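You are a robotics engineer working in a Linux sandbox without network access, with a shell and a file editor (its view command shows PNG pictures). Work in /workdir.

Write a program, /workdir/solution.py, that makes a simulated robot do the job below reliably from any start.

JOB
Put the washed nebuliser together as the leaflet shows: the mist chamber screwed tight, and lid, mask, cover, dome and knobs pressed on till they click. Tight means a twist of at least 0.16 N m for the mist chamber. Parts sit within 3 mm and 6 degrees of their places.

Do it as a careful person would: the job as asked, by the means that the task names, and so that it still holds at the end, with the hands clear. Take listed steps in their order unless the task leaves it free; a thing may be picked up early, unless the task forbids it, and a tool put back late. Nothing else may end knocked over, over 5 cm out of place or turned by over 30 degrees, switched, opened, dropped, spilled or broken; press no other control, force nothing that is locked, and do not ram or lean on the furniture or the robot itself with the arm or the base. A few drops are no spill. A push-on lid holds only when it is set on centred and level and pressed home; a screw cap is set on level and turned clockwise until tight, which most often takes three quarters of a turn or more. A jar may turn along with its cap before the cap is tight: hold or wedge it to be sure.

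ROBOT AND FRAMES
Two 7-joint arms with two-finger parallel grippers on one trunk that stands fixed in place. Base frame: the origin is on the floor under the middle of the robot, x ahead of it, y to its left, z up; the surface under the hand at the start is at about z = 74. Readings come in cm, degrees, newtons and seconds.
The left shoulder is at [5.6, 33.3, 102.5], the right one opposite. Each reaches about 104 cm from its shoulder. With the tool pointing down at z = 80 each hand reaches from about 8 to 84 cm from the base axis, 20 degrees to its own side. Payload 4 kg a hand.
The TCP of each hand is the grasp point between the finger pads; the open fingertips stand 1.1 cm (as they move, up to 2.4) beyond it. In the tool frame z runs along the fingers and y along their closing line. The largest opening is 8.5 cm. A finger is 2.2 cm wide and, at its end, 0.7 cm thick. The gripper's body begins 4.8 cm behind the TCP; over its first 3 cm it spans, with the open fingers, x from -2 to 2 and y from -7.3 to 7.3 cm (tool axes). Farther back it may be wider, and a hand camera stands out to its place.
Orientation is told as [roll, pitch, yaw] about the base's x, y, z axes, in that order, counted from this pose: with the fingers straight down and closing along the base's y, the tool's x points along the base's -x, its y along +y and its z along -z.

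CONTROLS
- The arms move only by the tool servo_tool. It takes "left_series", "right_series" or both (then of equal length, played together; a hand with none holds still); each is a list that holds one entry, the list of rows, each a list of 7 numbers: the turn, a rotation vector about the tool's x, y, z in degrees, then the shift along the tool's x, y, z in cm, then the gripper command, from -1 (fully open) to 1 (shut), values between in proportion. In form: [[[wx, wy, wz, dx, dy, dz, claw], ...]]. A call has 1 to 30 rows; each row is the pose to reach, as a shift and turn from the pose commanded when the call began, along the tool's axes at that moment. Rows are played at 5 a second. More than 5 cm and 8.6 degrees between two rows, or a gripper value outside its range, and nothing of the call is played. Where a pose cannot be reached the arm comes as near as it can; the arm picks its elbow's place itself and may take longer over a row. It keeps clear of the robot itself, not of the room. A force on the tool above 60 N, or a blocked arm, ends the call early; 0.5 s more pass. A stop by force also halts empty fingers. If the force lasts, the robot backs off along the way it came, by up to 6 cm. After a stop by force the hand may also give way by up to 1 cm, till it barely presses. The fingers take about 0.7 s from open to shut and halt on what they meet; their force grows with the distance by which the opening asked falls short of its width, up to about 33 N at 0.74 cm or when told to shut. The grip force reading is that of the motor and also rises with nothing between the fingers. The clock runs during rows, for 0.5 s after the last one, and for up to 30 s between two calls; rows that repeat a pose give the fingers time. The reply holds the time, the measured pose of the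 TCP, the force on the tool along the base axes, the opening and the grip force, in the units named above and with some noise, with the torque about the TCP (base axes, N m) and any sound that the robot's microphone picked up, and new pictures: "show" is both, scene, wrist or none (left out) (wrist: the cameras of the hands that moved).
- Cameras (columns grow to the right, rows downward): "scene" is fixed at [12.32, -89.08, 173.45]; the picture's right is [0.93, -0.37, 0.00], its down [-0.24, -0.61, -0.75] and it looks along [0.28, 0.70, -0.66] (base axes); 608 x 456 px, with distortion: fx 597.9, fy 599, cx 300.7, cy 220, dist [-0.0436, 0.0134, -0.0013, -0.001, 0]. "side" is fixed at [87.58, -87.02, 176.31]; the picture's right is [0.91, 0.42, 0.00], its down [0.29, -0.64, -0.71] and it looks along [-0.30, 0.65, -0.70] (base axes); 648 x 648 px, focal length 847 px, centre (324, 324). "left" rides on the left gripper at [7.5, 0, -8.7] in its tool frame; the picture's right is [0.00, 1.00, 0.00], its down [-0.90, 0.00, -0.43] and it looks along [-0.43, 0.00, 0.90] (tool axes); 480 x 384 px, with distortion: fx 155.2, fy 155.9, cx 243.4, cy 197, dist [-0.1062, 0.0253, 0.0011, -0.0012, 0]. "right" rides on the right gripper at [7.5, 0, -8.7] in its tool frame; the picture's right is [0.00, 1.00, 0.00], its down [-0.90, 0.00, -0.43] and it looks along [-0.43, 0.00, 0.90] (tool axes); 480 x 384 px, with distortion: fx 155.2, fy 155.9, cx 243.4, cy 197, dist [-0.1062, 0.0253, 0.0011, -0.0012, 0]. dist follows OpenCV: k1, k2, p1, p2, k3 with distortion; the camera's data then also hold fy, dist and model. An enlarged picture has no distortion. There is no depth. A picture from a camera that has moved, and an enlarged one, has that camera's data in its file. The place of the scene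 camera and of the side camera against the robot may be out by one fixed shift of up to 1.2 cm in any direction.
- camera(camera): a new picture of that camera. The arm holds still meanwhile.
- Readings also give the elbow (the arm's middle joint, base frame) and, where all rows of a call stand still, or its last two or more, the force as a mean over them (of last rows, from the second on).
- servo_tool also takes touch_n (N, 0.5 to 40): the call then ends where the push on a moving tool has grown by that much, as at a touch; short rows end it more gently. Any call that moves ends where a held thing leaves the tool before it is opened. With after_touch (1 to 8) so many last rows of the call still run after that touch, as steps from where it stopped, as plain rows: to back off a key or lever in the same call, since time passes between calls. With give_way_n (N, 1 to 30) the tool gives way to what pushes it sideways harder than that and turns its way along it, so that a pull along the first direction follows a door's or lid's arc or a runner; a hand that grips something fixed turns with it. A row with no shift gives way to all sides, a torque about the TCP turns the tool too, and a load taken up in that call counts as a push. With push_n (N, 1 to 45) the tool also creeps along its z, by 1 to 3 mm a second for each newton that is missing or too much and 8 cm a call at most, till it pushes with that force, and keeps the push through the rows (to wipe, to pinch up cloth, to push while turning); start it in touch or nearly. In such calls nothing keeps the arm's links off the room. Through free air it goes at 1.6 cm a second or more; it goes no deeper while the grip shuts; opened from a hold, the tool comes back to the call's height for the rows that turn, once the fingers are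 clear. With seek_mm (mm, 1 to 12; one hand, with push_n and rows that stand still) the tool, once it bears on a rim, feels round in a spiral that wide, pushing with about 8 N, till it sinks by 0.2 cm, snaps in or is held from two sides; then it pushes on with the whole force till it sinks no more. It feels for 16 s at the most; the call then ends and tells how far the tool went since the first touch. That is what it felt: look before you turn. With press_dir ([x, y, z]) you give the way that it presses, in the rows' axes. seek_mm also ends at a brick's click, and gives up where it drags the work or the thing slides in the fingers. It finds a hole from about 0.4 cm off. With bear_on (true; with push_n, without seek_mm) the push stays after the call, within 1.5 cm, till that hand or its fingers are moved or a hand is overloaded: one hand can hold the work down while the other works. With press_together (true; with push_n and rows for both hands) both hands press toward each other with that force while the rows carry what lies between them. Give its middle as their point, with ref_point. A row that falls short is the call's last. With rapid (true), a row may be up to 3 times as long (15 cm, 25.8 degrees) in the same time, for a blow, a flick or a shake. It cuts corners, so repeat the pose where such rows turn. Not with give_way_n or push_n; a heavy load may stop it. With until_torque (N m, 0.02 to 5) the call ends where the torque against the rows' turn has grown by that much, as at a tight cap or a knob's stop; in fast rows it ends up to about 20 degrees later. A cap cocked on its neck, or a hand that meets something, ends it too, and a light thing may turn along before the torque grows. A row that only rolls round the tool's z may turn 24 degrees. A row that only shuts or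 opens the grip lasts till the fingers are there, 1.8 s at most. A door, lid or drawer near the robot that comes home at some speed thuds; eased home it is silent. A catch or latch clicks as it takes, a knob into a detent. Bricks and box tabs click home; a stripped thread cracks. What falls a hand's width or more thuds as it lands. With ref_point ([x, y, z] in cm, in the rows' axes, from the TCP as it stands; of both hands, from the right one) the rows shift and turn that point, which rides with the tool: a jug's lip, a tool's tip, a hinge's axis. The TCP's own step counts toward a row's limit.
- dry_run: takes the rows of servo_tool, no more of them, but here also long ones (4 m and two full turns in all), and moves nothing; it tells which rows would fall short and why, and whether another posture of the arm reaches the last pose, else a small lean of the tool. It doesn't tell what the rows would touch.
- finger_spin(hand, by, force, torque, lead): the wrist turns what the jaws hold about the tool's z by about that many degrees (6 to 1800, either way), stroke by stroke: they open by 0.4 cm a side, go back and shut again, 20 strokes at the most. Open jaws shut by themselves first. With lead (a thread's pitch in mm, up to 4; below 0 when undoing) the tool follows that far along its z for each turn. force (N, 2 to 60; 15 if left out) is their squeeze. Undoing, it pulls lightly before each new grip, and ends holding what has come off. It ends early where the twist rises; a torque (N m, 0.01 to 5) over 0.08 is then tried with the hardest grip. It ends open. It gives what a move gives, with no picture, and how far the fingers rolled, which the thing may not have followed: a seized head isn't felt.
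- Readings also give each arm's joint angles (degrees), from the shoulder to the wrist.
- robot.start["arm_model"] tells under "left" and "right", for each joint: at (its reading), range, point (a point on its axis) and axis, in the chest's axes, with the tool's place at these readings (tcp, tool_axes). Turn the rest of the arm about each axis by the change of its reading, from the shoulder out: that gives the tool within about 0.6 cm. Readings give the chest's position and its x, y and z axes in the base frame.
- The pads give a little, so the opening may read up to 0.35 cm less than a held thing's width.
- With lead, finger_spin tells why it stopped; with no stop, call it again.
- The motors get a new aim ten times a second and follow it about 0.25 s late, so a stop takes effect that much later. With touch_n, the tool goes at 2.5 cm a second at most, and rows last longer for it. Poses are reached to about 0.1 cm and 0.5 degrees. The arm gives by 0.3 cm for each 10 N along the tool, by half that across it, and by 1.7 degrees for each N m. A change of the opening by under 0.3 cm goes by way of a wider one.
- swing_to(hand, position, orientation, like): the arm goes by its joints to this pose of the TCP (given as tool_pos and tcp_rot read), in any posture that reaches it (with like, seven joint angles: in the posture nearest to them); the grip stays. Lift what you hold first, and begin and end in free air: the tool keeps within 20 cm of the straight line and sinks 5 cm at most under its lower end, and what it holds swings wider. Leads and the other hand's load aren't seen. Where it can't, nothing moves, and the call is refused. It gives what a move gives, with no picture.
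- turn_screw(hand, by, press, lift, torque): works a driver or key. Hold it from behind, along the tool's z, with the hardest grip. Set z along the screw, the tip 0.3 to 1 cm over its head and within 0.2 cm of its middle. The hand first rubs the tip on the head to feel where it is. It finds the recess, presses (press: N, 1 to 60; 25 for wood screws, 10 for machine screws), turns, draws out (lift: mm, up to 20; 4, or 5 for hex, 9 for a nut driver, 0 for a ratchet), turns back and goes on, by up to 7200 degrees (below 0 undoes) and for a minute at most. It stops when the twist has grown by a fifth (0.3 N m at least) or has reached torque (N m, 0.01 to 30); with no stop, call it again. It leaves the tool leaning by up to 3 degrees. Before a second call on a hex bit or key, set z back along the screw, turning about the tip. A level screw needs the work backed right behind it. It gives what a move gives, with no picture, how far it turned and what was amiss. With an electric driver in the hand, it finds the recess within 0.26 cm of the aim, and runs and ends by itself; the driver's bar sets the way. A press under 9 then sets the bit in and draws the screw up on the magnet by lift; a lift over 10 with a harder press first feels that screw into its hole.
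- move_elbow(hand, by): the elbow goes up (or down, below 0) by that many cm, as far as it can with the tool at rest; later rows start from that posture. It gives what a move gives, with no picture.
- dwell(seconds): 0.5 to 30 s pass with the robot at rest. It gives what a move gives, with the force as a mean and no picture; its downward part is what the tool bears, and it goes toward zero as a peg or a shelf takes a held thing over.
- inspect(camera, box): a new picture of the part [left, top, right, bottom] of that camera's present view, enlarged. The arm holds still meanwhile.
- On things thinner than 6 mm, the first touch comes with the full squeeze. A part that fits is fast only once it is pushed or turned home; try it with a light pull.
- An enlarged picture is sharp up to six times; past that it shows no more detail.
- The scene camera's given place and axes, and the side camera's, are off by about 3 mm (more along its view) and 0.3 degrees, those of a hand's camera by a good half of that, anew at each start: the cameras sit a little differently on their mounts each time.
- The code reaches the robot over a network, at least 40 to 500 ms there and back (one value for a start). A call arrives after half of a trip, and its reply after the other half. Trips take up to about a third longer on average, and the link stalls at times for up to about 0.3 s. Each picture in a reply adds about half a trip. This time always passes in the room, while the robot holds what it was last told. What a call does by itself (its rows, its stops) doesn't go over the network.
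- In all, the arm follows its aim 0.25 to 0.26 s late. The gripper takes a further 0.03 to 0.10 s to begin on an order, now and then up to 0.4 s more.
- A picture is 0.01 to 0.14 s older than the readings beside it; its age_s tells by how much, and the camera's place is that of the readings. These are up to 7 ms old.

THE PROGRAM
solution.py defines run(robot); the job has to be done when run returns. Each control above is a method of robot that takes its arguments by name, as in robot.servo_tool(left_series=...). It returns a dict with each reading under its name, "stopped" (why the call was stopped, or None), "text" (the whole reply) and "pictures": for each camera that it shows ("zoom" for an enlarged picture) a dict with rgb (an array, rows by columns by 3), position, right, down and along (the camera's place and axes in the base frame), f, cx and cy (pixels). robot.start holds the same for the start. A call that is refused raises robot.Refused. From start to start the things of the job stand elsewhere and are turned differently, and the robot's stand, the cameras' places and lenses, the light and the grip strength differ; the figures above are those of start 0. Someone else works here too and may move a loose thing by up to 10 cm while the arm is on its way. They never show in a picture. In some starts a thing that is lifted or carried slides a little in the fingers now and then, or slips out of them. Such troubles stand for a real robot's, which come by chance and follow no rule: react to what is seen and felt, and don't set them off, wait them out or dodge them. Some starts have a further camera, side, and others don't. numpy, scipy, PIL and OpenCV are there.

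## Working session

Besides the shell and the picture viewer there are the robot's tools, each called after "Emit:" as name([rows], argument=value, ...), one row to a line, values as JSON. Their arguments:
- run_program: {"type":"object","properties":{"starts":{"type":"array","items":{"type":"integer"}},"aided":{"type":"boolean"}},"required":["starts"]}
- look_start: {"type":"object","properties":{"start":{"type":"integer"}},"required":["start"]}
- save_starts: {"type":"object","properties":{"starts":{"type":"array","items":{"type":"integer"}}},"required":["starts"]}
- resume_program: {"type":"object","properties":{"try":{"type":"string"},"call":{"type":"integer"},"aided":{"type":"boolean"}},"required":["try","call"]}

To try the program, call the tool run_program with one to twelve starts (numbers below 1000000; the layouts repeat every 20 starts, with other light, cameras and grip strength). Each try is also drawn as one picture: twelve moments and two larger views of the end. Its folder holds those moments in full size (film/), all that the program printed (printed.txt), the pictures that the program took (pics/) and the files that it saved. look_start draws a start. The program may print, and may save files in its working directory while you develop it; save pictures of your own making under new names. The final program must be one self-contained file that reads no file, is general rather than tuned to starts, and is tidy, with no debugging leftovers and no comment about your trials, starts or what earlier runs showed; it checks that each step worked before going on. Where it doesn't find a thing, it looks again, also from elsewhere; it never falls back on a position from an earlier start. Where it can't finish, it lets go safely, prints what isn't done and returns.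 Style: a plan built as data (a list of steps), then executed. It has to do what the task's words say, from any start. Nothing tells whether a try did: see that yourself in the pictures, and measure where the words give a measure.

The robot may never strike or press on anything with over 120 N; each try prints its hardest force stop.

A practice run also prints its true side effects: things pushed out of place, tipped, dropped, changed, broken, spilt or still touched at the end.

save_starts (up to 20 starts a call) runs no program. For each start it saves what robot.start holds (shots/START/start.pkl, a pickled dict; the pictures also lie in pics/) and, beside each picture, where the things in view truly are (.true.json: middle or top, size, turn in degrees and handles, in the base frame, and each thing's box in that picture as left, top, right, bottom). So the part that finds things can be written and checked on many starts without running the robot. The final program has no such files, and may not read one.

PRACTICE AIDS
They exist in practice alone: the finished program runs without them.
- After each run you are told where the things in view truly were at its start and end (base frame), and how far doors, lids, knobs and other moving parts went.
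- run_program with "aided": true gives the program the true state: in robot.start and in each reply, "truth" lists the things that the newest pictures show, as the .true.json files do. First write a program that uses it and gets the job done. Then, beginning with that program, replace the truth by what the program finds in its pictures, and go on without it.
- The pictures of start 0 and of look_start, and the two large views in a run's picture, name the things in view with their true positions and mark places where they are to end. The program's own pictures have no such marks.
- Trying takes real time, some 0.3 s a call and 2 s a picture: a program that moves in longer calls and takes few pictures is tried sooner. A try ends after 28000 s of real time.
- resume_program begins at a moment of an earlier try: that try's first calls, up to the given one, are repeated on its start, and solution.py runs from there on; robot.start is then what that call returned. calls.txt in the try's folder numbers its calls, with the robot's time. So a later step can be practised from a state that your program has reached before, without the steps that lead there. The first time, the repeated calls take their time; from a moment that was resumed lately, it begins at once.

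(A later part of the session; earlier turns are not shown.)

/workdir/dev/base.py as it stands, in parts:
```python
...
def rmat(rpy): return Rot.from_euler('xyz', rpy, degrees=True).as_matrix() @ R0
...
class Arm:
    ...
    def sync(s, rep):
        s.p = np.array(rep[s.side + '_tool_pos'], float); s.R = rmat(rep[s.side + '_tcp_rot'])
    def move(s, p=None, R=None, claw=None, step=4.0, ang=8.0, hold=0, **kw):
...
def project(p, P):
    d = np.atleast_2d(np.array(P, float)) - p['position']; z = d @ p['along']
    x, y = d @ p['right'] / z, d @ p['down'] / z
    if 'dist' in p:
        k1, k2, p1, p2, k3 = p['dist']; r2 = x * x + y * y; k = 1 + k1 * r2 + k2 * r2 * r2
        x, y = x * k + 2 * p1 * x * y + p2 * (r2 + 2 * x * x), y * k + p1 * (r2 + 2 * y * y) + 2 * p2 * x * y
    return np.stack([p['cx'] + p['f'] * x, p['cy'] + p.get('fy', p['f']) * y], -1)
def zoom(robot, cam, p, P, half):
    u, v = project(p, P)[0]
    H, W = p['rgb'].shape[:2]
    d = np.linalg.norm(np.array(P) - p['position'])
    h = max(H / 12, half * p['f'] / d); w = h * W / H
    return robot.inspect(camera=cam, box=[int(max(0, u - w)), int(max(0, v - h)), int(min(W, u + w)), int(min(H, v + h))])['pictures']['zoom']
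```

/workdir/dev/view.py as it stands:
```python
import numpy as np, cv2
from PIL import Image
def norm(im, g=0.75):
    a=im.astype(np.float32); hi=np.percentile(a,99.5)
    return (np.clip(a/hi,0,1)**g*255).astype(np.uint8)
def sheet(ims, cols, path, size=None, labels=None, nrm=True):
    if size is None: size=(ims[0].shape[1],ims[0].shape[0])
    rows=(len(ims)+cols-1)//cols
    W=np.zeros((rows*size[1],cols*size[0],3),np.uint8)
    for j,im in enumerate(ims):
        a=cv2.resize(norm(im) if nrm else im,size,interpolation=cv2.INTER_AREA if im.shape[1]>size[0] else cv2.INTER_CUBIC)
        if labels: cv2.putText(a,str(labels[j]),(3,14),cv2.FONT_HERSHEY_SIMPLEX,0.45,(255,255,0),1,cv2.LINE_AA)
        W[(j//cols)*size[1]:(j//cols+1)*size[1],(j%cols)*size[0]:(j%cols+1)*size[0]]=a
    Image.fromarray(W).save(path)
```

```bash
cd /workdir; cat > dev/g1.py <<'E'
import sys,pickle; sys.path.insert(0,'dev')
from base import *; from view import *
T,o=pickle.load(open('runs/006_start1/geo.pkl','rb'))
print(len(o))
for rd,p in o:
    if 'dist' in p:
        R=rmat(rd['right_tcp_rot']); print(R.T@(p['position']-rd['right_tool_pos']), R.T@p['along'],R.T@p['right'])
    else: print('   ',p['f'],p['cx'],p['cy'],p['rgb'].shape,p['position'])
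sheet([p['rgb'] for rd,p in o][:28],7,'v/a.png',(270,216))
E
python3 dev/g1.py
```

```text
35
[ 7.52 -0.06 -8.73] [-4.296e-01  5.000e-04  9.030e-01] [2.1e-03 1.0e+00 4.0e-04]
    890.7 -43.7 186.3 (384, 480, 3) [ 36.38  -2.88 100.77]
    916.6 260.2 252.3 (384, 480, 3) [ 36.38  -2.88 100.78]
    914.3 284.4 66.0 (384, 480, 3) [ 36.38  -2.88 100.78]
    877.8 589.7 115.2 (384, 480, 3) [ 36.38  -2.88 100.78]
    878.8 363.5 434.5 (384, 480, 3) [ 36.38  -2.88 100.79]
    859.0 598.8 431.9 (384, 480, 3) [ 36.38  -2.88 100.79]
[ 7.47457022 -0.01545348 -8.75998637] [-4.29631162e-01 -1.74617456e-04  9.03001680e-01] [9.13015325e-04 9.99984514e-01 5.54699507e-04]
    743.6 -76.2 556.7 (384, 480, 3) [40.11  0.64 98.74]
    815.6 178.6 308.5 (384, 480, 3) [40.11  0.64 98.73]
    884.2 -14.7 183.4 (384, 480, 3) [40.11  0.64 98.73]
    905.2 223.4 -40.6 (384, 480, 3) [40.11  0.64 98.73]
    818.3 395.9 323.3 (384, 480, 3) [40.11  0.64 98.73]
    894.0 516.6 132.4 (384, 480, 3) [40.11  0.64 98.73]
[ 7.52818436  0.06872381 -8.73029308] [-4.30774848e-01  8.26055212e-04  9.02402614e-01] [ 1.15332351e-03  1.00000234e+00 -3.90661976e-04]
    820.4 255.3 585.4 (384, 480, 3) [ 45.79   3.67 100.79]
    912.0 150.9 276.5 (384, 480, 3) [ 45.79   3.67 100.79]
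    874.6 -59.7 364.1 (384, 480, 3) [ 45.8    3.67 100.78]
    867.3 -115.5 80.2 (384, 480, 3) [ 45.79   3.67 100.78]
    919.0 266.4 125.9 (384, 480, 3) [ 45.79   3.67 100.78]
    904.9 162.9 -23.5 (384, 480, 3) [ 45.8    3.67 100.78]
[ 7.59070061  0.05947501 -8.73043108] [-0.43068506  0.00112581  0.90250648] [ 8.15053318e-04  9.99939923e-01 -9.35662098e-04]
    817.0 542.2 616.5 (384, 480, 3) [ 45.51  -2.28 100.76]
    849.3 192.4 514.9 (384, 480, 3) [ 45.51  -2.28 100.76]
    780.6 140.9 748.3 (384, 480, 3) [ 45.51  -2.28 100.75]
    784.9 -205.4 635.4 (384, 480, 3) [ 45.51  -2.27 100.75]
    906.3 114.5 324.5 (384, 480, 3) [ 45.51  -2.27 100.75]
    868.3 -104.2 304.9 (384, 480, 3) [ 45.51  -2.27 100.75]
[ 7.53818586 -0.054072   -8.740242  ] [-4.29108398e-01 -2.98311232e-05  9.03205399e-01] [8.90248570e-04 1.00001718e+00 3.90713755e-04]
    878.8 205.9 -164.2 (384, 480, 3) [30.83 -2.5  96.71]
    885.3 505.1 -33.5 (384, 480, 3) [30.84 -2.5  96.72]
    845.5 566.5 -169.1 (384, 480, 3) [30.84 -2.5  96.72]
    791.5 846.2 -30.0 (384, 480, 3) [30.84 -2.5  96.72]
    795.0 533.0 168.2 (384, 480, 3) [30.84 -2.5  96.73]
    794.2 788.0 248.7 (384, 480, 3) [30.84 -2.5  96.73]
```

View /workdir/v/a.png

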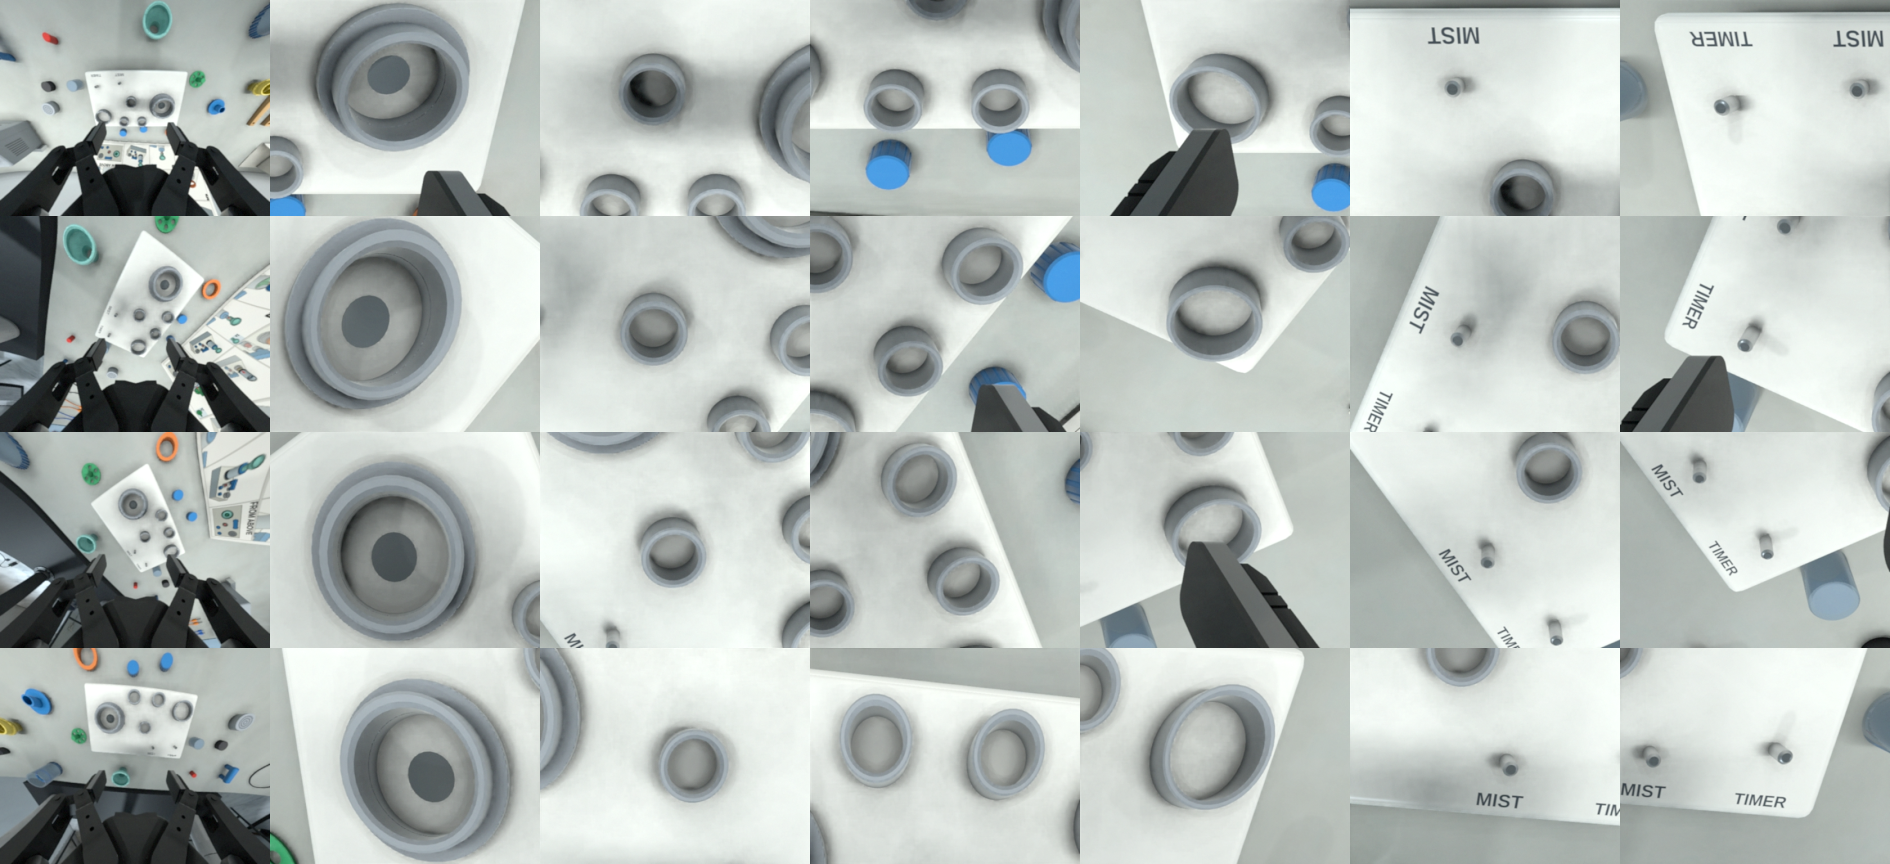

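```bash
cd /workdir; cat >> dev/view.py <<'E'
def ortho(p, c, z, half, ppc, yaw=0):
    from base import project
    n=int(2*half*ppc); g=(np.arange(n)+.5)/ppc-half
    X,Y=np.meshgrid(g,-g); cs,sn=np.cos(np.radians(yaw)),np.sin(np.radians(yaw))
    P=np.stack([c[0]+cs*X-sn*Y,c[1]+sn*X+cs*Y,np.full_like(X,z)],-1).reshape(-1,3)
    uv=project(p,P).reshape(n,n,2).astype(np.float32)-0.5
    return cv2.remap(p['rgb'],uv[...,0],uv[...,1],cv2.INTER_LINEAR)
def grid(im,half,ppc,step=1):
    im=im.copy(); n=im.shape[0]
    for k in np.arange(-int(half),int(half)+.01,step):
        q=int(round((k+half)*ppc)); col=(255,0,0) if abs(k)<1e-6 else (0,120,255)
        im[max(q,0):q+1,::4]=col; im[::4,max(q,0):q+1]=col
    return im
E
cat > dev/g1.py <<'E'
import sys,pickle; sys.path.insert(0,'dev')
from base import *; from view import *
T,o=pickle.load(open('runs/006_start1/geo.pkl','rb'))
U=T[0]; c=np.array(U['centre'])
ims=[]
for z in (81,82.2):
  for v in (0,2):
    acc=None
    for rd,p in o[v*7:v*7+7]:
        a=ortho(p,c,z,12.5,36,U['yaw'])
        if acc is None: acc=a
        else:
            m=cv2.erode((a.sum(2)>0).astype(np.uint8),np.ones((3,3)))>0; acc[m]=a[m]
    ims.append(grid(acc,12.5,36)[150:750])
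sheet(ims,2,'v/a.png',nrm=False)
E
python3 dev/g1.py
```

```text
(no output)
```

View /workdir/v/a.png

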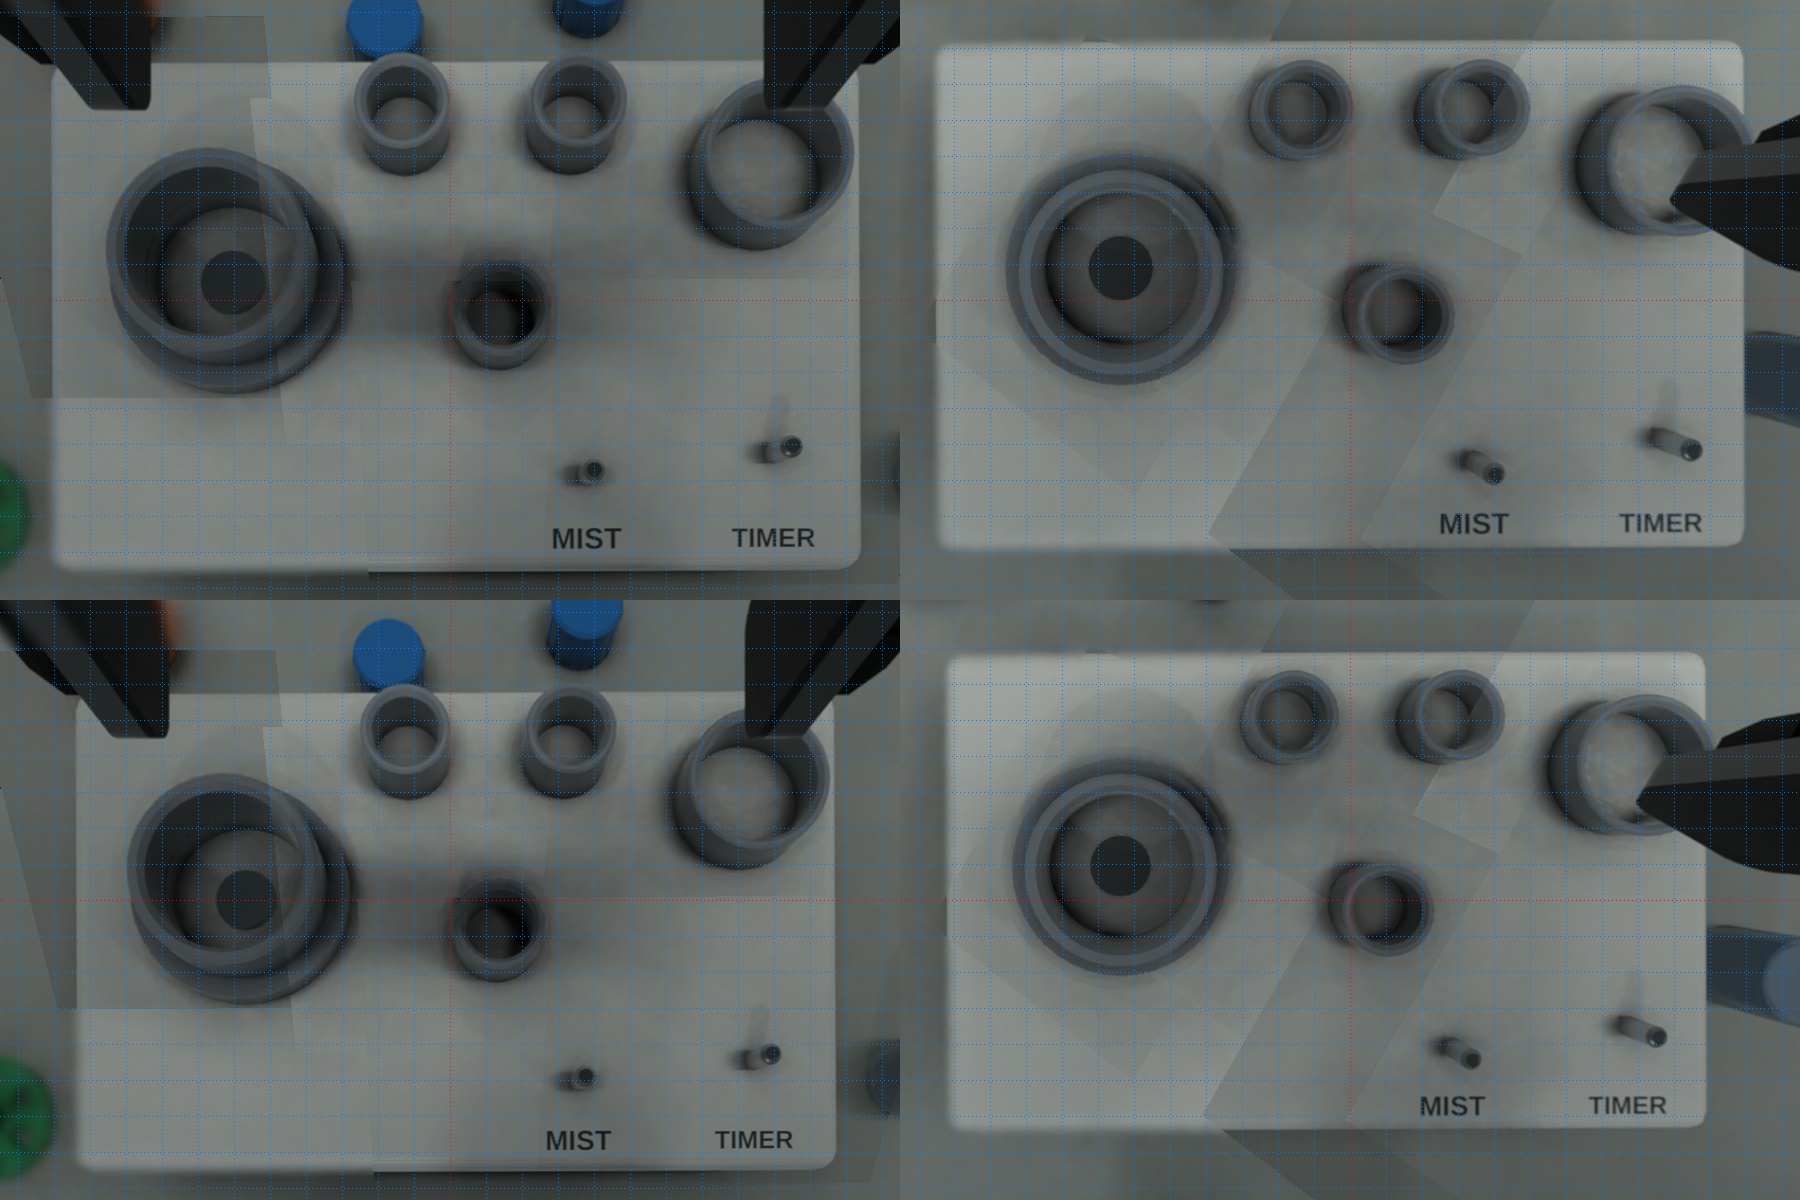

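```bash
cd /workdir; cat > dev/t2.py <<'E'
def tip(w): return 1.1 + 5.7*(math.sqrt(1-(0.643-(8.5-w)/11.4)**2)-0.766)
def claw(w): return float(np.clip(1-2*w/8.5,-1,1))
G={'air filter':(3.2,1.0),'water float':(1.8,1.3),'filter cover':(4.6,1.2),'float dome':(3.2,2.0),'control knob':(2.7,0.7),'air duct':(2.2,2.5),
'tank seal':(5.0,0.7),'solution cup':(4.0,2.7),'mist chamber':(5.6,5.5),'splash guard':(1.4,1.8),'chamber lid':(2.4,2.0),'round face mask':(5.8,4.2)}
def Rx(a): return Rot.from_euler('x',a,degrees=True).as_matrix()
def run(robot):
    A = Arm(robot, 'right'); L = Arm(robot,'left')
    T = robot.start['truth']
    out = {}
    seen=set()
    for arm,oth,sg in ((A,L,1),(L,A,-1)):
        arm.move([40,-30*sg,104],rmat([0,0,-30*sg]))
        oth.move([40,30*sg,104],rmat([0,0,90*sg]))
        Rv = Rx(-60*sg)@rmat([0,0,90*sg])
        P = np.array([42,-6*sg,104.])
        oth.move(P - Rv[:,2]*17 - Rv@np.array([7.5,0,-8.7]),Rv)
        print(oth.last['text'])
        for t in T:
            n=t['name']
            if n not in G or n in seen or (t['centre'][1]>0)==(sg>0): continue
            seen.add(n)
            w,h=G[n]; c=np.array(t['centre'])
            yaw=-30*sg if n!='air duct' else t['yaw']-180
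            R=rmat([0,0,yaw]); z=74+h+tip(w)
            arm.move([c[0],c[1]-0*sg,92] if abs(c[1])>15 else [c[0],c[1],88],R,claw=claw(min(8.5,t['size'][1]+2)))
            arm.move([c[0],c[1],z],step=2,hold=1)
            r=arm.move(claw=1,hold=4)
            print(n,'grip',r[arm.side+'_grip_width'],r[arm.side+'_gripper_force'],r[arm.side+'_wrist_force'],r[arm.side+'_tool_pos'])
            r=arm.move([c[0],c[1],88],show='wrist',hold=1)
            pc=r['pictures'][arm.side]
            out[n,'own']=zoom(robot,arm.side,pc,[c[0],c[1],88-z+c[2]],4)
            arm.move([42,-18*sg,96],rmat([0,0,-30*sg]))
            for k,a in (('side',30),('under',75)):
                Rh=Rx(a*sg)@rmat([0,0,-90*sg])
                arm.move(P-Rh[:,2]*(z-c[2]),Rh,hold=2)
                r=robot.camera(camera=oth.side)
                pz=zoom(robot,oth.side,r['pictures'][oth.side],P,max(t['size'])*.6)
                pz['tool']=(arm.last[arm.side+'_tool_pos'],arm.last[arm.side+'_tcp_rot'],z-74)
                out[n,k]=pz
            arm.move([42,-18*sg,96],rmat([0,0,-30*sg]))
            arm.move([c[0],c[1],88],R)
            arm.move([c[0],c[1],z+0.05],step=2,hold=1)
            arm.move(claw=claw(min(8.5,t['size'][1]+2)),hold=3)
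            arm.move([c[0],c[1],90])
        arm.move([40,-30*sg,104],rmat([0,0,-30*sg]))
        oth.move([40,30*sg,104],rmat([0,0,90*sg]))
    pickle.dump((T,out),open('geo.pkl','wb'))
E
cat dev/base.py dev/t2.py > solution.py
```

```text
(no output)
```

Emit:
run_program(starts=[1], aided=true)

```text
start 1: the program ran to its end; ended at 338 s after 214 calls; force stops 0; side effects: none; picture: runs/007_start1/film.png
truly, at the start (base frame, cm): nebuliser unit middle [43.9, -2.8, 78.6], turned -90.0 degrees; tank seal middle [57.6, 10.4, 74.7], turned 89.0 degrees; solution cup middle [40.3, 35.6, 75.8], turned -35.0 degrees; splash guard middle [38.7, 15.6, 75.6], turned -119.0 degrees; air duct middle [30.5, -38.2, 76.0], turned 179.0 degrees; air filter middle [40.5, -30.5, 75.0], turned -140.0 degrees; water float middle [28.8, -24.6, 75.2], turned -69.0 degrees; mist chamber middle [25.4, 28.1, 77.7], turned -144.0 degrees; chamber lid middle [47.4, 25.0, 75.7], turned 18.0 degrees; round face mask middle [27.3, 1.3, 76.7], turned 67.0 degrees; filter cover middle [47.9, -32.7, 75.2], turned 33.0 degrees; float dome middle [40.3, -20.9, 75.7], turned -177.0 degrees; control knob middle [56.1, -0.3, 74.9], turned 76.0 degrees; control knob middle [58.0, -7.8, 74.9], turned -46.0 degrees; nebuliser leaflet middle [73.5, 1.7, 87.3], turned -94.0 degrees
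truly, at the end (base frame, cm): nebuliser unit middle [43.9, -2.8, 78.6], turned -90.0 degrees; tank seal middle [57.5, 10.5, 74.7], turned 88.0 degrees; solution cup middle [40.2, 35.8, 75.8], turned -37.0 degrees; splash guard middle [38.6, 15.7, 75.6], turned -116.0 degrees; air duct middle [30.5, -38.2, 76.0], turned 179.0 degrees; air filter middle [41.8, -6.3, 82.0], turned -163.0 degrees; water float middle [28.7, -24.6, 75.2], turned -67.0 degrees; mist chamber middle [25.4, 28.1, 77.7], turned -144.0 degrees; chamber lid middle [47.4, 25.0, 75.7], turned 18.0 degrees; round face mask middle [27.3, 1.3, 76.7], turned 67.0 degrees; filter cover middle [48.0, -32.7, 75.2], turned 37.0 degrees; float dome middle [40.3, -20.9, 75.7], turned -177.0 degrees; control knob middle [56.0, -0.3, 74.9], turned 75.0 degrees; control knob middle [58.0, -7.8, 74.9], turned -46.0 degrees; clamp bar middle [47.0, 43.5, 74.6], turned -90.0 degrees; thumb nut middle [31.5, 44.0, 74.8], turned 90.0 degrees
time_s: 6.6
left_tool_pos: [41.98, 4.96, 101.64]
left_tcp_rot: [0.3, 59.7, 90.5]
left_wrist_force: [-0.1, -0.1, -0.4]
left_moment: [-0.01, 0.02, 0.02]
left_grip_width: 8.53
left_gripper_force: 0.1
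left_joint angles: [-16.1, 24.4, -23.9, 117.5, -65.7, 56.7, 131.4]
left_elbow: [22.48, 38.52, 140.88]
right_tool_pos: [40.04, -29.95, 103.99]
right_tcp_rot: [-0.1, -0.1, -29.8]
right_wrist_force: [0.1, -0.2, -0.8]
right_moment: [0.04, -0.01, -0.01]
right_grip_width: 8.52
right_gripper_force: 0.0
right_joint angles: [-26.5, 8.0, -35.8, 100.8, 5.0, 72.7, 139.7]
right_elbow: [10.81, -36.22, 144.09]
left joints allow a turn about the tool's z of: [170.0, -310.0]
chest position: [-0.01, -0.01, 102.47]
chest axes: [[1.0, 0.0, 0.0], [0.0, 1.0, 0.0], [0.0, 0.0, 1.0]]
air duct grip 2.2 22.5 [-0.6, -0.7, -0.3] [30.5, -38.23, 78.88]
air filter grip 3.21 22.2 [-0.4, -0.4, -0.3] [40.49, -30.53, 77.31]
water float grip 1.79 23.2 [0.0, -0.3, 0.8] [28.83, -24.55, 77.75]
filter cover grip 4.61 22.6 [-0.2, -0.1, 0.3] [47.72, -32.72, 77.43]
float dome grip 3.18 22.5 [-0.6, 0.5, 0.2] [40.26, -20.9, 78.36]
control knob grip 2.67 23.1 [0.3, 0.5, 0.1] [56.16, -0.48, 77.15]
time_s: 173.3
left_tool_pos: [39.91, 29.97, 104.08]
left_tcp_rot: [0.2, 0.0, 30.1]
left_wrist_force: [0.1, 1.0, 0.2]
left_moment: [0.01, 0.0, -0.01]
left_grip_width: 8.53
left_gripper_force: 0.1
left_joint angles: [-10.5, 6.3, -17.4, 101.2, 2.1, 72.9, 142.5]
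left_elbow: [10.31, 34.67, 144.28]
right_tool_pos: [42.02, -4.9, 101.74]
right_tcp_rot: [-0.2, 59.4, -90.1]
right_wrist_force: [-1.0, 0.3, -1.3]
right_moment: [0.03, -0.03, -0.01]
right_grip_width: 4.75
right_gripper_force: 0.0
right_joint angles: [-22.7, 26.1, -33.2, 116.8, -62.2, 52.9, 128.3]
right_elbow: [22.62, -40.42, 140.45]
right joints allow a turn about the tool's z of: [310.0, -170.0]
chest position: [-0.01, -0.01, 102.47]
chest axes: [[1.0, 0.0, 0.0], [0.0, 1.0, 0.0], [0.0, 0.0, 1.0]]
tank seal grip 4.93 22.7 [-0.1, -0.7, 1.4] [57.49, 10.48, 76.8]
solution cup grip 3.97 22.7 [-1.1, -0.7, -0.5] [40.09, 35.65, 79.03]
splash guard grip 1.38 22.6 [0.3, -0.1, 0.5] [38.54, 15.7, 78.24]
mist chamber grip 0.02 18.9 [-0.3, -0.4, 0.2] [25.26, 28.03, 84.07]
chamber lid grip 0.02 18.8 [0.1, -0.2, 0.0] [47.19, 25.23, 80.94]
round face mask grip 0.0 18.2 [0.2, -0.5, -0.4] [27.25, 1.41, 82.51]
```

```bash
cd /workdir; cat > dev/g1.py <<'E'
import sys,pickle; sys.path.insert(0,'dev')
from base import *; from view import *
T,o=pickle.load(open('runs/007_start1/geo.pkl','rb'))
ks=list(o)[:27]
sheet([o[k]['rgb'] for k in ks],6,'v/a.png',(320,256),ks)
for k in o:
    if 'tool' in o[k]: print(k,o[k]['tool'],o[k]['position'])
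E
python3 dev/g1.py
```

```text
('air duct', 'side') ([42.01, -7.42, 106.53], [-0.3, 29.9, -90.1], 4.910477900850111) [ 42.12   8.71 112.44]
('air duct', 'under') ([41.92, -8.78, 104.82], [-0.3, 74.8, -90.4], 4.910477900850111) [ 42.12   8.72 112.44]
('air filter', 'side') ([42.03, -7.28, 106.08], [-0.2, 30.0, -90.0], 3.3426833104281997) [ 42.12   8.71 112.44]
('air filter', 'under') ([41.98, -8.16, 104.62], [0.0, 75.0, -90.0], 3.3426833104281997) [ 42.12   8.71 112.43]
('water float', 'side') ([41.94, -7.36, 106.31], [0.2, 29.9, -90.0], 3.7250838613093293) [ 42.12   8.71 112.43]
('water float', 'under') ([41.99, -8.41, 104.65], [0.2, 74.8, -90.1], 3.7250838613093293) [ 42.12   8.72 112.44]
('filter cover', 'side') ([42.04, -7.06, 105.95], [0.0, 29.9, -90.0], 3.369646943209503) [ 42.12   8.71 112.43]
('filter cover', 'under') ([41.99, -8.04, 104.62], [-0.4, 75.0, -90.5], 3.369646943209503) [ 42.12   8.71 112.44]
('float dome', 'side') ([41.96, -7.25, 106.32], [-0.1, 29.9, -90.2], 4.3426833104282) [ 42.12   8.72 112.43]
('float dome', 'under') ([41.98, -8.5, 104.63], [-0.4, 74.9, -90.5], 4.3426833104282) [ 42.12   8.71 112.44]
('control knob', 'side') ([41.96, -7.07, 105.93], [0.0, 29.8, -90.1], 3.08221765364425) [ 42.12   8.71 112.43]
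('control knob', 'under') ([41.99, -8.08, 104.55], [0.1, 75.0, -89.9], 3.08221765364425) [ 42.13   8.71 112.44]
('tank seal', 'side') ([41.99, 7.1, 105.78], [0.4, 29.6, 90.4], 2.802448991133616) [ 42.06  -8.66 112.71]
('tank seal', 'under') ([42.02, 8.06, 104.49], [1.2, 74.9, 91.4], 2.802448991133616) [ 42.06  -8.66 112.72]
('solution cup', 'side') ([41.96, 7.58, 106.65], [0.2, 29.7, 90.2], 4.9553479704517684) [ 42.06  -8.66 112.72]
('solution cup', 'under') ([41.98, 8.98, 104.78], [0.8, 74.7, 90.9], 4.9553479704517684) [ 42.07  -8.65 112.72]
('splash guard', 'side') ([42.03, 7.31, 106.24], [0.2, 29.8, 90.4], 4.232637775371387) [ 42.06  -8.66 112.71]
('splash guard', 'under') ([42.0, 8.55, 104.61], [0.6, 74.8, 90.7], 4.232637775371387) [ 42.06  -8.66 112.72]
('mist chamber', 'side') ([42.0, 7.95, 109.7], [-0.1, 29.8, 90.2], 7.4857836243080556) [ 42.06  -8.66 112.72]
('mist chamber', 'under') ([42.02, 9.67, 107.39], [1.3, 74.7, 91.4], 7.4857836243080556) [ 42.06  -8.66 112.71]
('chamber lid', 'side') ([42.07, 7.39, 108.76], [0.4, 29.9, 90.5], 4.400514391073543) [ 42.06  -8.66 112.71]
('chamber lid', 'under') ([41.99, 8.66, 107.09], [1.0, 74.9, 91.4], 4.400514391073543) [ 42.06  -8.65 112.72]
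('round face mask', 'side') ([41.97, 7.73, 109.39], [0.1, 29.8, 90.5], 6.142476606394382) [ 42.06  -8.66 112.71]
('round face mask', 'under') ([42.03, 9.35, 107.28], [1.2, 74.9, 91.5], 6.142476606394382) [ 42.06  -8.66 112.71]
```

View /workdir/v/a.png

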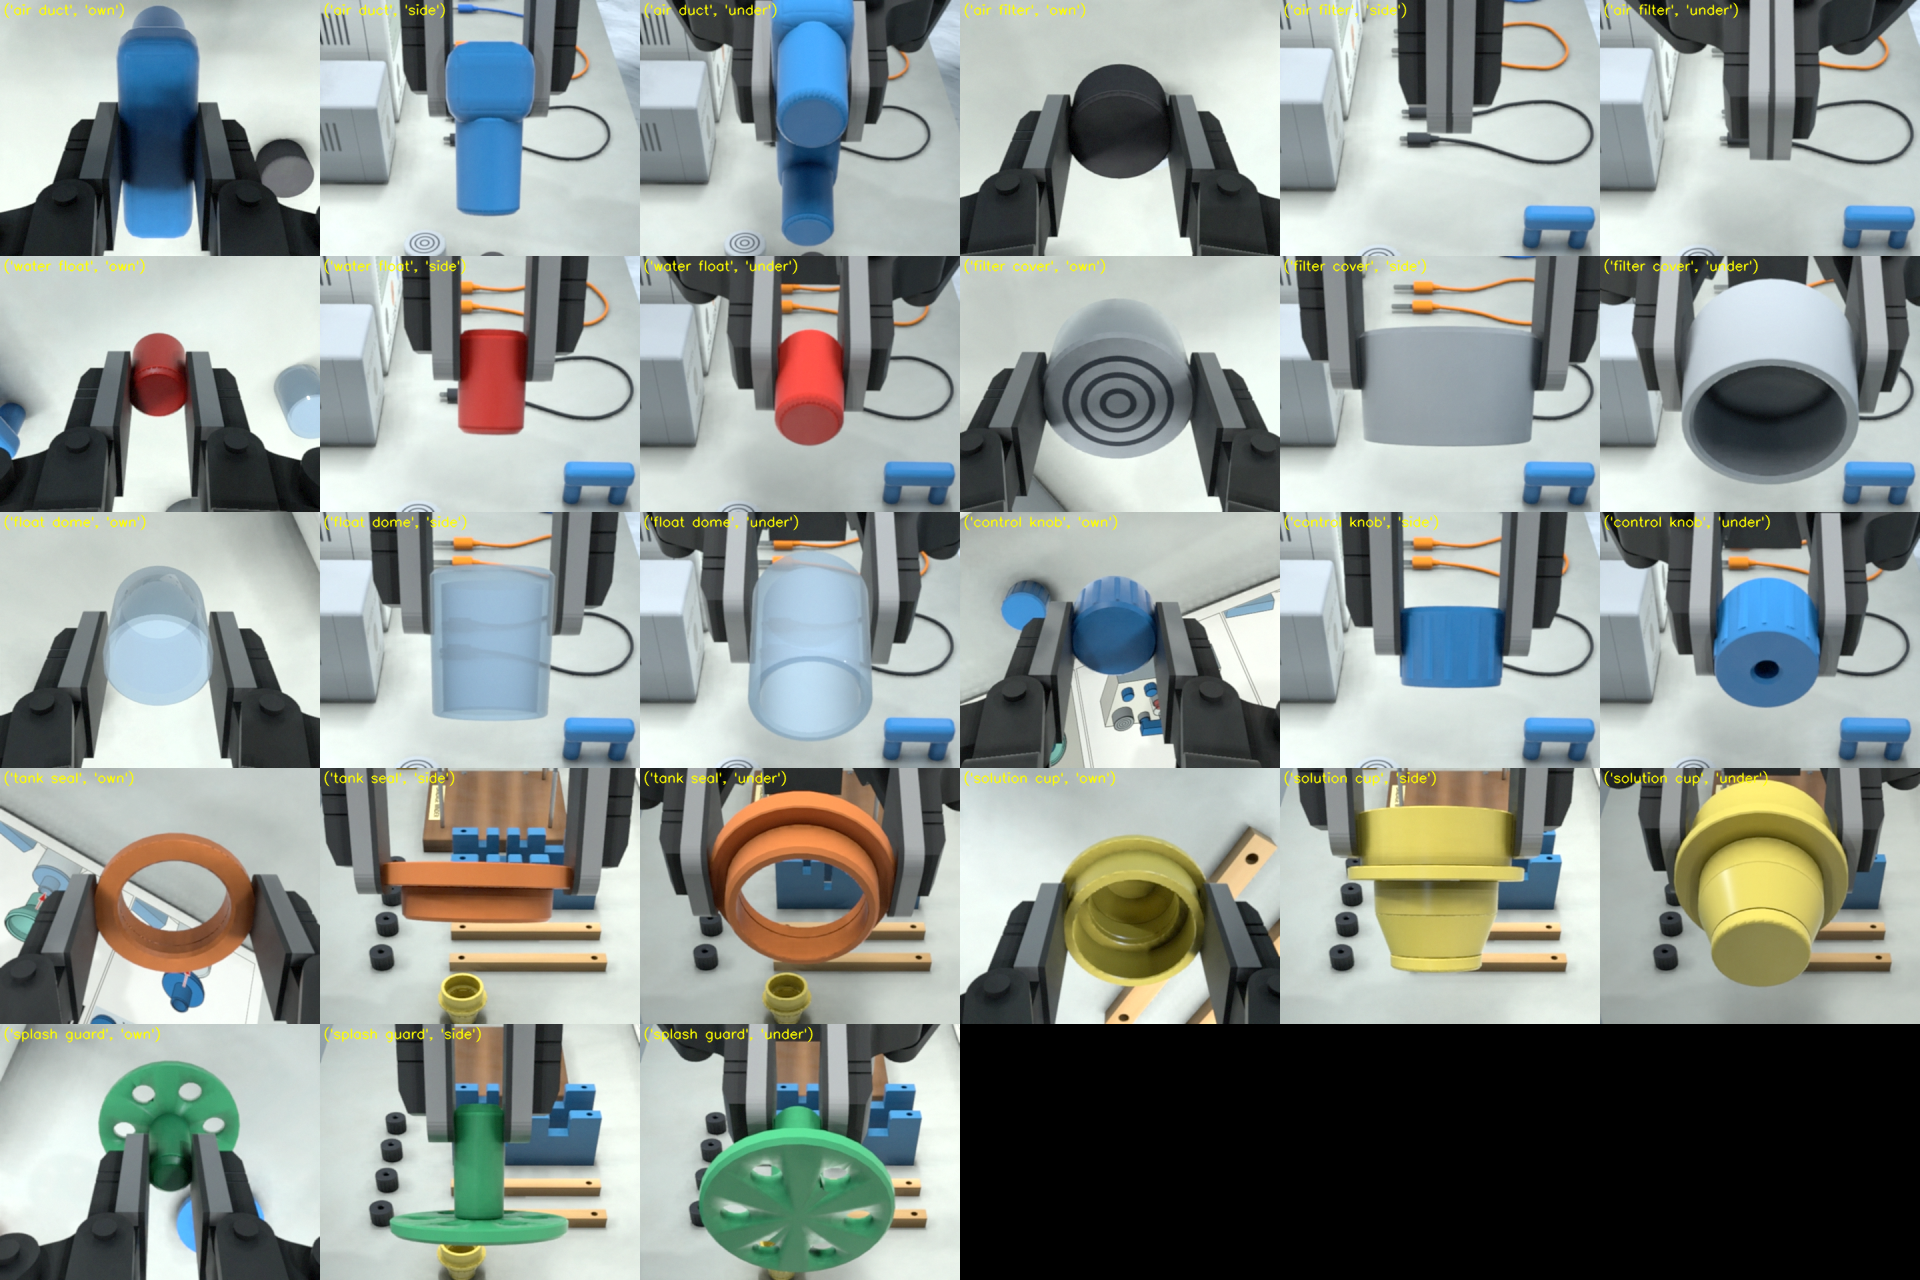

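```bash
cd /workdir; sed -e "s/for arm,oth,sg in ((A,L,1),(L,A,-1)):/for arm,oth,sg in ((L,A,-1),):/" -e "s/if n not in G or n in seen/if n not in ('mist chamber','chamber lid','round face mask') or n in seen/" dev/t2.py > dev/t3.py; cat dev/base.py dev/t3.py > solution.py
```

```text
(no output)
```

Emit:
run_program(starts=[6], aided=true)

```text
start 6: the program crashed; ended at 19 s after 12 calls; force stops 0; side effects: nb chamber is still touched; picture: runs/008_start6/film.png
truly, at the start (base frame, cm): nebuliser unit middle [43.2, -7.3, 78.6], turned -99.0 degrees; tank seal middle [27.7, -10.0, 74.7], turned 147.0 degrees; solution cup middle [57.1, 30.2, 75.8], turned -4.0 degrees; splash guard middle [36.8, -24.5, 75.6], turned 170.0 degrees; air duct middle [63.7, -30.8, 76.0], turned 101.0 degrees; air filter middle [48.7, -33.5, 75.0], turned -177.0 degrees; water float middle [58.8, -37.8, 75.2], turned 21.0 degrees; mist chamber middle [36.3, 12.4, 77.7], turned -51.0 degrees; chamber lid middle [36.7, 27.5, 75.7], turned 7.0 degrees; round face mask middle [49.6, 16.9, 76.7], turned -21.0 degrees; filter cover middle [61.5, -2.8, 75.2], turned 135.0 degrees; float dome middle [56.0, -20.5, 75.7], turned 133.0 degrees; control knob middle [25.0, -19.9, 74.9], turned -151.0 degrees; control knob middle [22.7, -34.3, 74.9], turned -99.0 degrees; battery pack middle [60.0, -57.0, 80.8], turned -90.0 degrees; black plug middle [44.6, -61.0, 74.7], turned -90.0 degrees
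truly, at the end (base frame, cm): nebuliser unit middle [43.2, -7.3, 78.6], turned -99.0 degrees; tank seal middle [27.7, -10.0, 74.7], turned 147.0 degrees; solution cup middle [57.1, 30.2, 75.8], turned -4.0 degrees; splash guard middle [36.8, -24.5, 75.6], turned 170.0 degrees; air duct middle [63.7, -30.8, 76.0], turned 101.0 degrees; air filter middle [48.7, -33.5, 75.0], turned -177.0 degrees; water float middle [58.8, -37.8, 75.2], turned 21.0 degrees; mist chamber middle [42.1, 6.2, 104.0], turned 8.0 degrees; chamber lid middle [36.7, 27.5, 75.7], turned 7.0 degrees; round face mask middle [49.6, 16.9, 76.7], turned -21.0 degrees; filter cover middle [61.5, -2.8, 75.2], turned 135.0 degrees; float dome middle [56.0, -20.5, 75.7], turned 133.0 degrees; control knob middle [25.0, -19.9, 74.9], turned -151.0 degrees; control knob middle [22.7, -34.3, 74.9], turned -99.0 degrees; battery pack middle [60.0, -57.0, 80.8], turned -90.0 degrees; black plug middle [44.6, -61.0, 74.7], turned -90.0 degrees
time_s: 6.3
left_tool_pos: [40.04, 29.77, 103.98]
left_tcp_rot: [-0.2, 0.0, 29.9]
left_wrist_force: [-0.7, -0.8, -0.1]
left_moment: [-0.03, -0.01, 0.01]
left_grip_width: 8.52
left_gripper_force: 0.1
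left_joint angles: [5.2, 5.7, 0.2, 101.7, -0.2, 72.5, 145.1]
left_elbow: [9.88, 32.96, 143.98]
right_tool_pos: [40.89, -32.93, 103.82]
right_tcp_rot: [0.0, 0.8, -69.0]
right_wrist_force: [-0.2, 0.9, -0.3]
right_moment: [0.02, -0.01, 0.06]
right_grip_width: 8.51
right_gripper_force: 0.0
right_joint angles: [47.2, 63.3, 128.8, 102.0, -51.3, 117.8, -175.0]
right_elbow: [32.71, -6.14, 121.1]
right hand out of reach, approached as far as the arm can: row 1 (row 1: joint 6, 7 at its end (1 is at the shoulder); short by 2.7 cm and 7.0 degrees)
right joints allow a turn about the tool's z of: [0.0, -360.0]
chest position: [-0.01, 0.01, 102.49]
chest axes: [[1.0, 0.0, 0.0], [0.0, 1.0, 0.0], [0.0, 0.0, 1.0]]
mist chamber grip 5.72 24.6 [-0.4, 0.3, -0.3] [36.24, 12.41, 81.46]
Traceback (most recent call last):
  File "solution.py", line 81, in run
    pz=zoom(robot,oth.side,r['pictures'][oth.side],P,max(t['size'])*.6)
  File "solution.py", line 44, in zoom
    return robot.inspect(camera=cam, box=[int(max(0, u - w)), int(max(0, v - h)), int(min(W, u + w)), int(min(H, v + h))])['pictures']['zoom']
           ~~~~~~~~~~~~~^^^^^^^^^^^^^^^^^^^^^^^^^^^^^^^^^^^^^^^^^^^^^^^^^^^^^^^^^^^^^^^^^^^^^^^^^^^^^^^^^^^^^^^^^^^^^^^^^^
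Refused: 121854 is not a number from 0 to 384
```

```bash
cd /workdir; cat >> dev/base.py <<'E'
def unwind(arm):
    """turn the wrist so that joint 7 is about 100"""
    j7 = arm.last[arm.side + '_joint angles'][6]
    d = (110 - j7) * (-1 if arm.side == 'right' else 1)
    n = int(abs(d) // 20) + 1
    rep = arm.r.servo_tool(**{arm.side + '_series': [[[0, 0, d * k / n, 0, 0, 0, -1] for k in range(1, n + 1)]]})
    arm.last = rep; arm.sync(rep)
E
sed -i "s/^    seen=set()/    seen=set(); unwind(A); unwind(L)/" dev/t3.py; cat dev/base.py dev/t3.py > solution.py
python3 - <<'E'
import pickle
for i in range(20):
    s=pickle.load(open(f'/workdir/shots/{i}/start.pkl','rb'))
    print(i,s['left_joint angles'],s['right_joint angles'],s['left_tcp_rot'],s['right_tcp_rot'], s['arm_model']['left']['point'][1])
E
```

```text
0 [-55.0, 33.1, -89.9, 91.7, 33.1, 88.5, 144.1] [9.4, 23.6, -32.2, 81.3, 12.6, 78.8, 138.1] [0.0, -0.1, 0.1] [0.0, 0.0, 0.0] [5.56, 33.31, 0.0]
1 [6.4, 20.0, -32.0, 79.2, 10.5, 83.8, 142.1] [-9.0, 18.4, -45.0, 88.0, 13.2, 79.0, 143.0] [0.0, 0.0, 0.0] [0.0, 0.0, 0.0] [6.06, 33.53, 0.0]
2 [-8.0, 16.9, -44.1, 79.8, 11.7, 88.0, 144.7] [-24.1, 29.7, -61.5, 80.0, 25.9, 85.2, 143.8] [0.0, 0.0, 0.0] [0.0, 0.0, 0.0] [5.93, 33.53, 0.0]
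3 [-11.3, 11.1, -38.2, 84.6, 6.9, 86.6, 153.2] [-1.6, 19.9, -40.6, 81.8, 12.9, 83.0, 141.2] [0.0, 0.0, 0.1] [0.0, 0.0, 0.0] [5.89, 33.53, 0.0]
4 [-7.1, 24.9, -35.0, 79.4, 14.2, 80.1, 152.1] [-29.8, 28.5, -65.3, 81.3, 25.8, 86.3, 145.6] [0.0, 0.0, 0.0] [0.0, -0.1, 0.0] [5.93, 33.53, 0.0]
5 [-4.8, 15.9, -38.3, 83.4, 9.8, 84.1, 146.6] [-2.7, 19.1, -40.1, 84.2, 12.4, 81.1, 142.3] [0.0, 0.0, 0.0] [0.0, 0.0, 0.0] [5.95, 33.54, 0.0]
6 [28.9, 38.1, -7.5, 44.1, 4.6, 98.1, 145.7] [25.1, 18.7, 55.6, 94.1, -15.9, 75.7, -146.9] [0.0, 0.0, 0.1] [0.1, 0.0, 0.0] [6.26, 33.47, 0.0]
7 [14.7, 20.0, -23.0, 71.6, 7.7, 89.9, 143.5] [-47.8, 31.7, -85.2, 86.0, 31.6, 90.9, 144.0] [0.0, 0.0, 0.0] [0.0, 0.0, 0.0] [6.14, 33.52, 0.0]
8 [-13.5, 30.6, -48.7, 82.8, 23.1, 76.9, 143.5] [-18.9, 31.8, -55.7, 84.5, 26.5, 77.6, 141.6] [0.0, -0.1, 0.1] [0.0, 0.0, 0.0] [5.87, 33.52, 0.0]
9 [24.3, 24.0, -16.7, 64.0, 6.7, 92.9, 140.8] [29.7, 25.0, 53.4, 85.1, -20.1, 80.0, -155.4] [0.0, 0.0, 0.0] [0.0, -0.1, 0.0] [6.22, 33.49, 0.0]
10 [139.8, -47.4, 83.9, 91.0, 47.2, 93.8, 125.2] [-18.7, 32.4, -56.2, 84.4, 27.1, 77.7, 140.9] [0.0, -0.1, 0.1] [0.0, 0.0, 0.0] [6.35, 32.59, 0.0]
11 [7.4, 21.8, -32.9, 80.4, 11.8, 81.2, 139.8] [-31.5, 33.9, -69.2, 89.6, 32.1, 78.9, 139.2] [0.0, 0.0, 0.0] [0.0, 0.0, 0.0] [6.07, 33.53, 0.0]
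12 [21.0, 36.6, -20.9, 49.5, 12.3, 95.6, 143.1] [29.9, 19.1, 62.8, 90.5, -17.1, 80.9, -145.6] [0.0, 0.0, 0.0] [0.0, -0.1, 0.1] [6.19, 33.5, 0.0]
13 [-14.4, 30.1, -49.7, 82.0, 23.0, 78.4, 144.0] [-7.5, 31.6, -47.0, 74.9, 22.8, 82.9, 142.1] [0.0, 0.0, 0.0] [0.0, 0.0, 0.0] [5.87, 33.52, 0.0]
14 [4.0, 18.3, -30.7, 86.0, 9.4, 78.3, 144.6] [-31.6, 30.5, -70.6, 80.5, 28.6, 88.5, 143.1] [0.0, 0.0, 0.0] [0.0, -0.1, 0.0] [6.04, 33.54, 0.0]
15 [-11.0, 31.1, -48.4, 79.1, 23.1, 79.9, 142.7] [-15.4, 15.5, -48.9, 84.8, 11.7, 84.8, 146.5] [0.0, 0.0, 0.0] [0.1, -0.1, 0.0] [5.9, 33.53, 0.0]
16 [-23.9, 35.6, -68.7, 81.1, 33.0, 85.2, 136.3] [-40.5, 33.7, -78.9, 89.1, 33.2, 84.6, 140.3] [0.0, 0.0, 0.1] [0.0, -0.1, 0.0] [5.78, 33.49, 0.0]
17 [21.1, 24.4, -19.2, 77.1, 8.0, 79.8, 139.8] [-51.2, 28.4, -84.9, 83.5, 28.4, 93.3, 148.7] [0.0, 0.0, 0.0] [0.0, 0.0, 0.0] [6.19, 33.5, 0.0]
18 [-5.5, 20.0, -24.4, 84.4, 8.3, 77.4, 160.5] [-7.5, 30.3, -44.8, 75.8, 21.0, 82.3, 144.0] [0.0, 0.0, 0.0] [0.0, 0.0, 0.0] [5.95, 33.53, 0.0]
19 [-5.0, 18.3, -40.6, 87.3, 12.0, 78.9, 143.5] [-39.2, 33.9, -80.9, 84.3, 33.4, 89.7, 139.9] [0.0, 0.0, 0.0] [0.0, 0.0, 0.0] [5.95, 33.54, 0.0]
```

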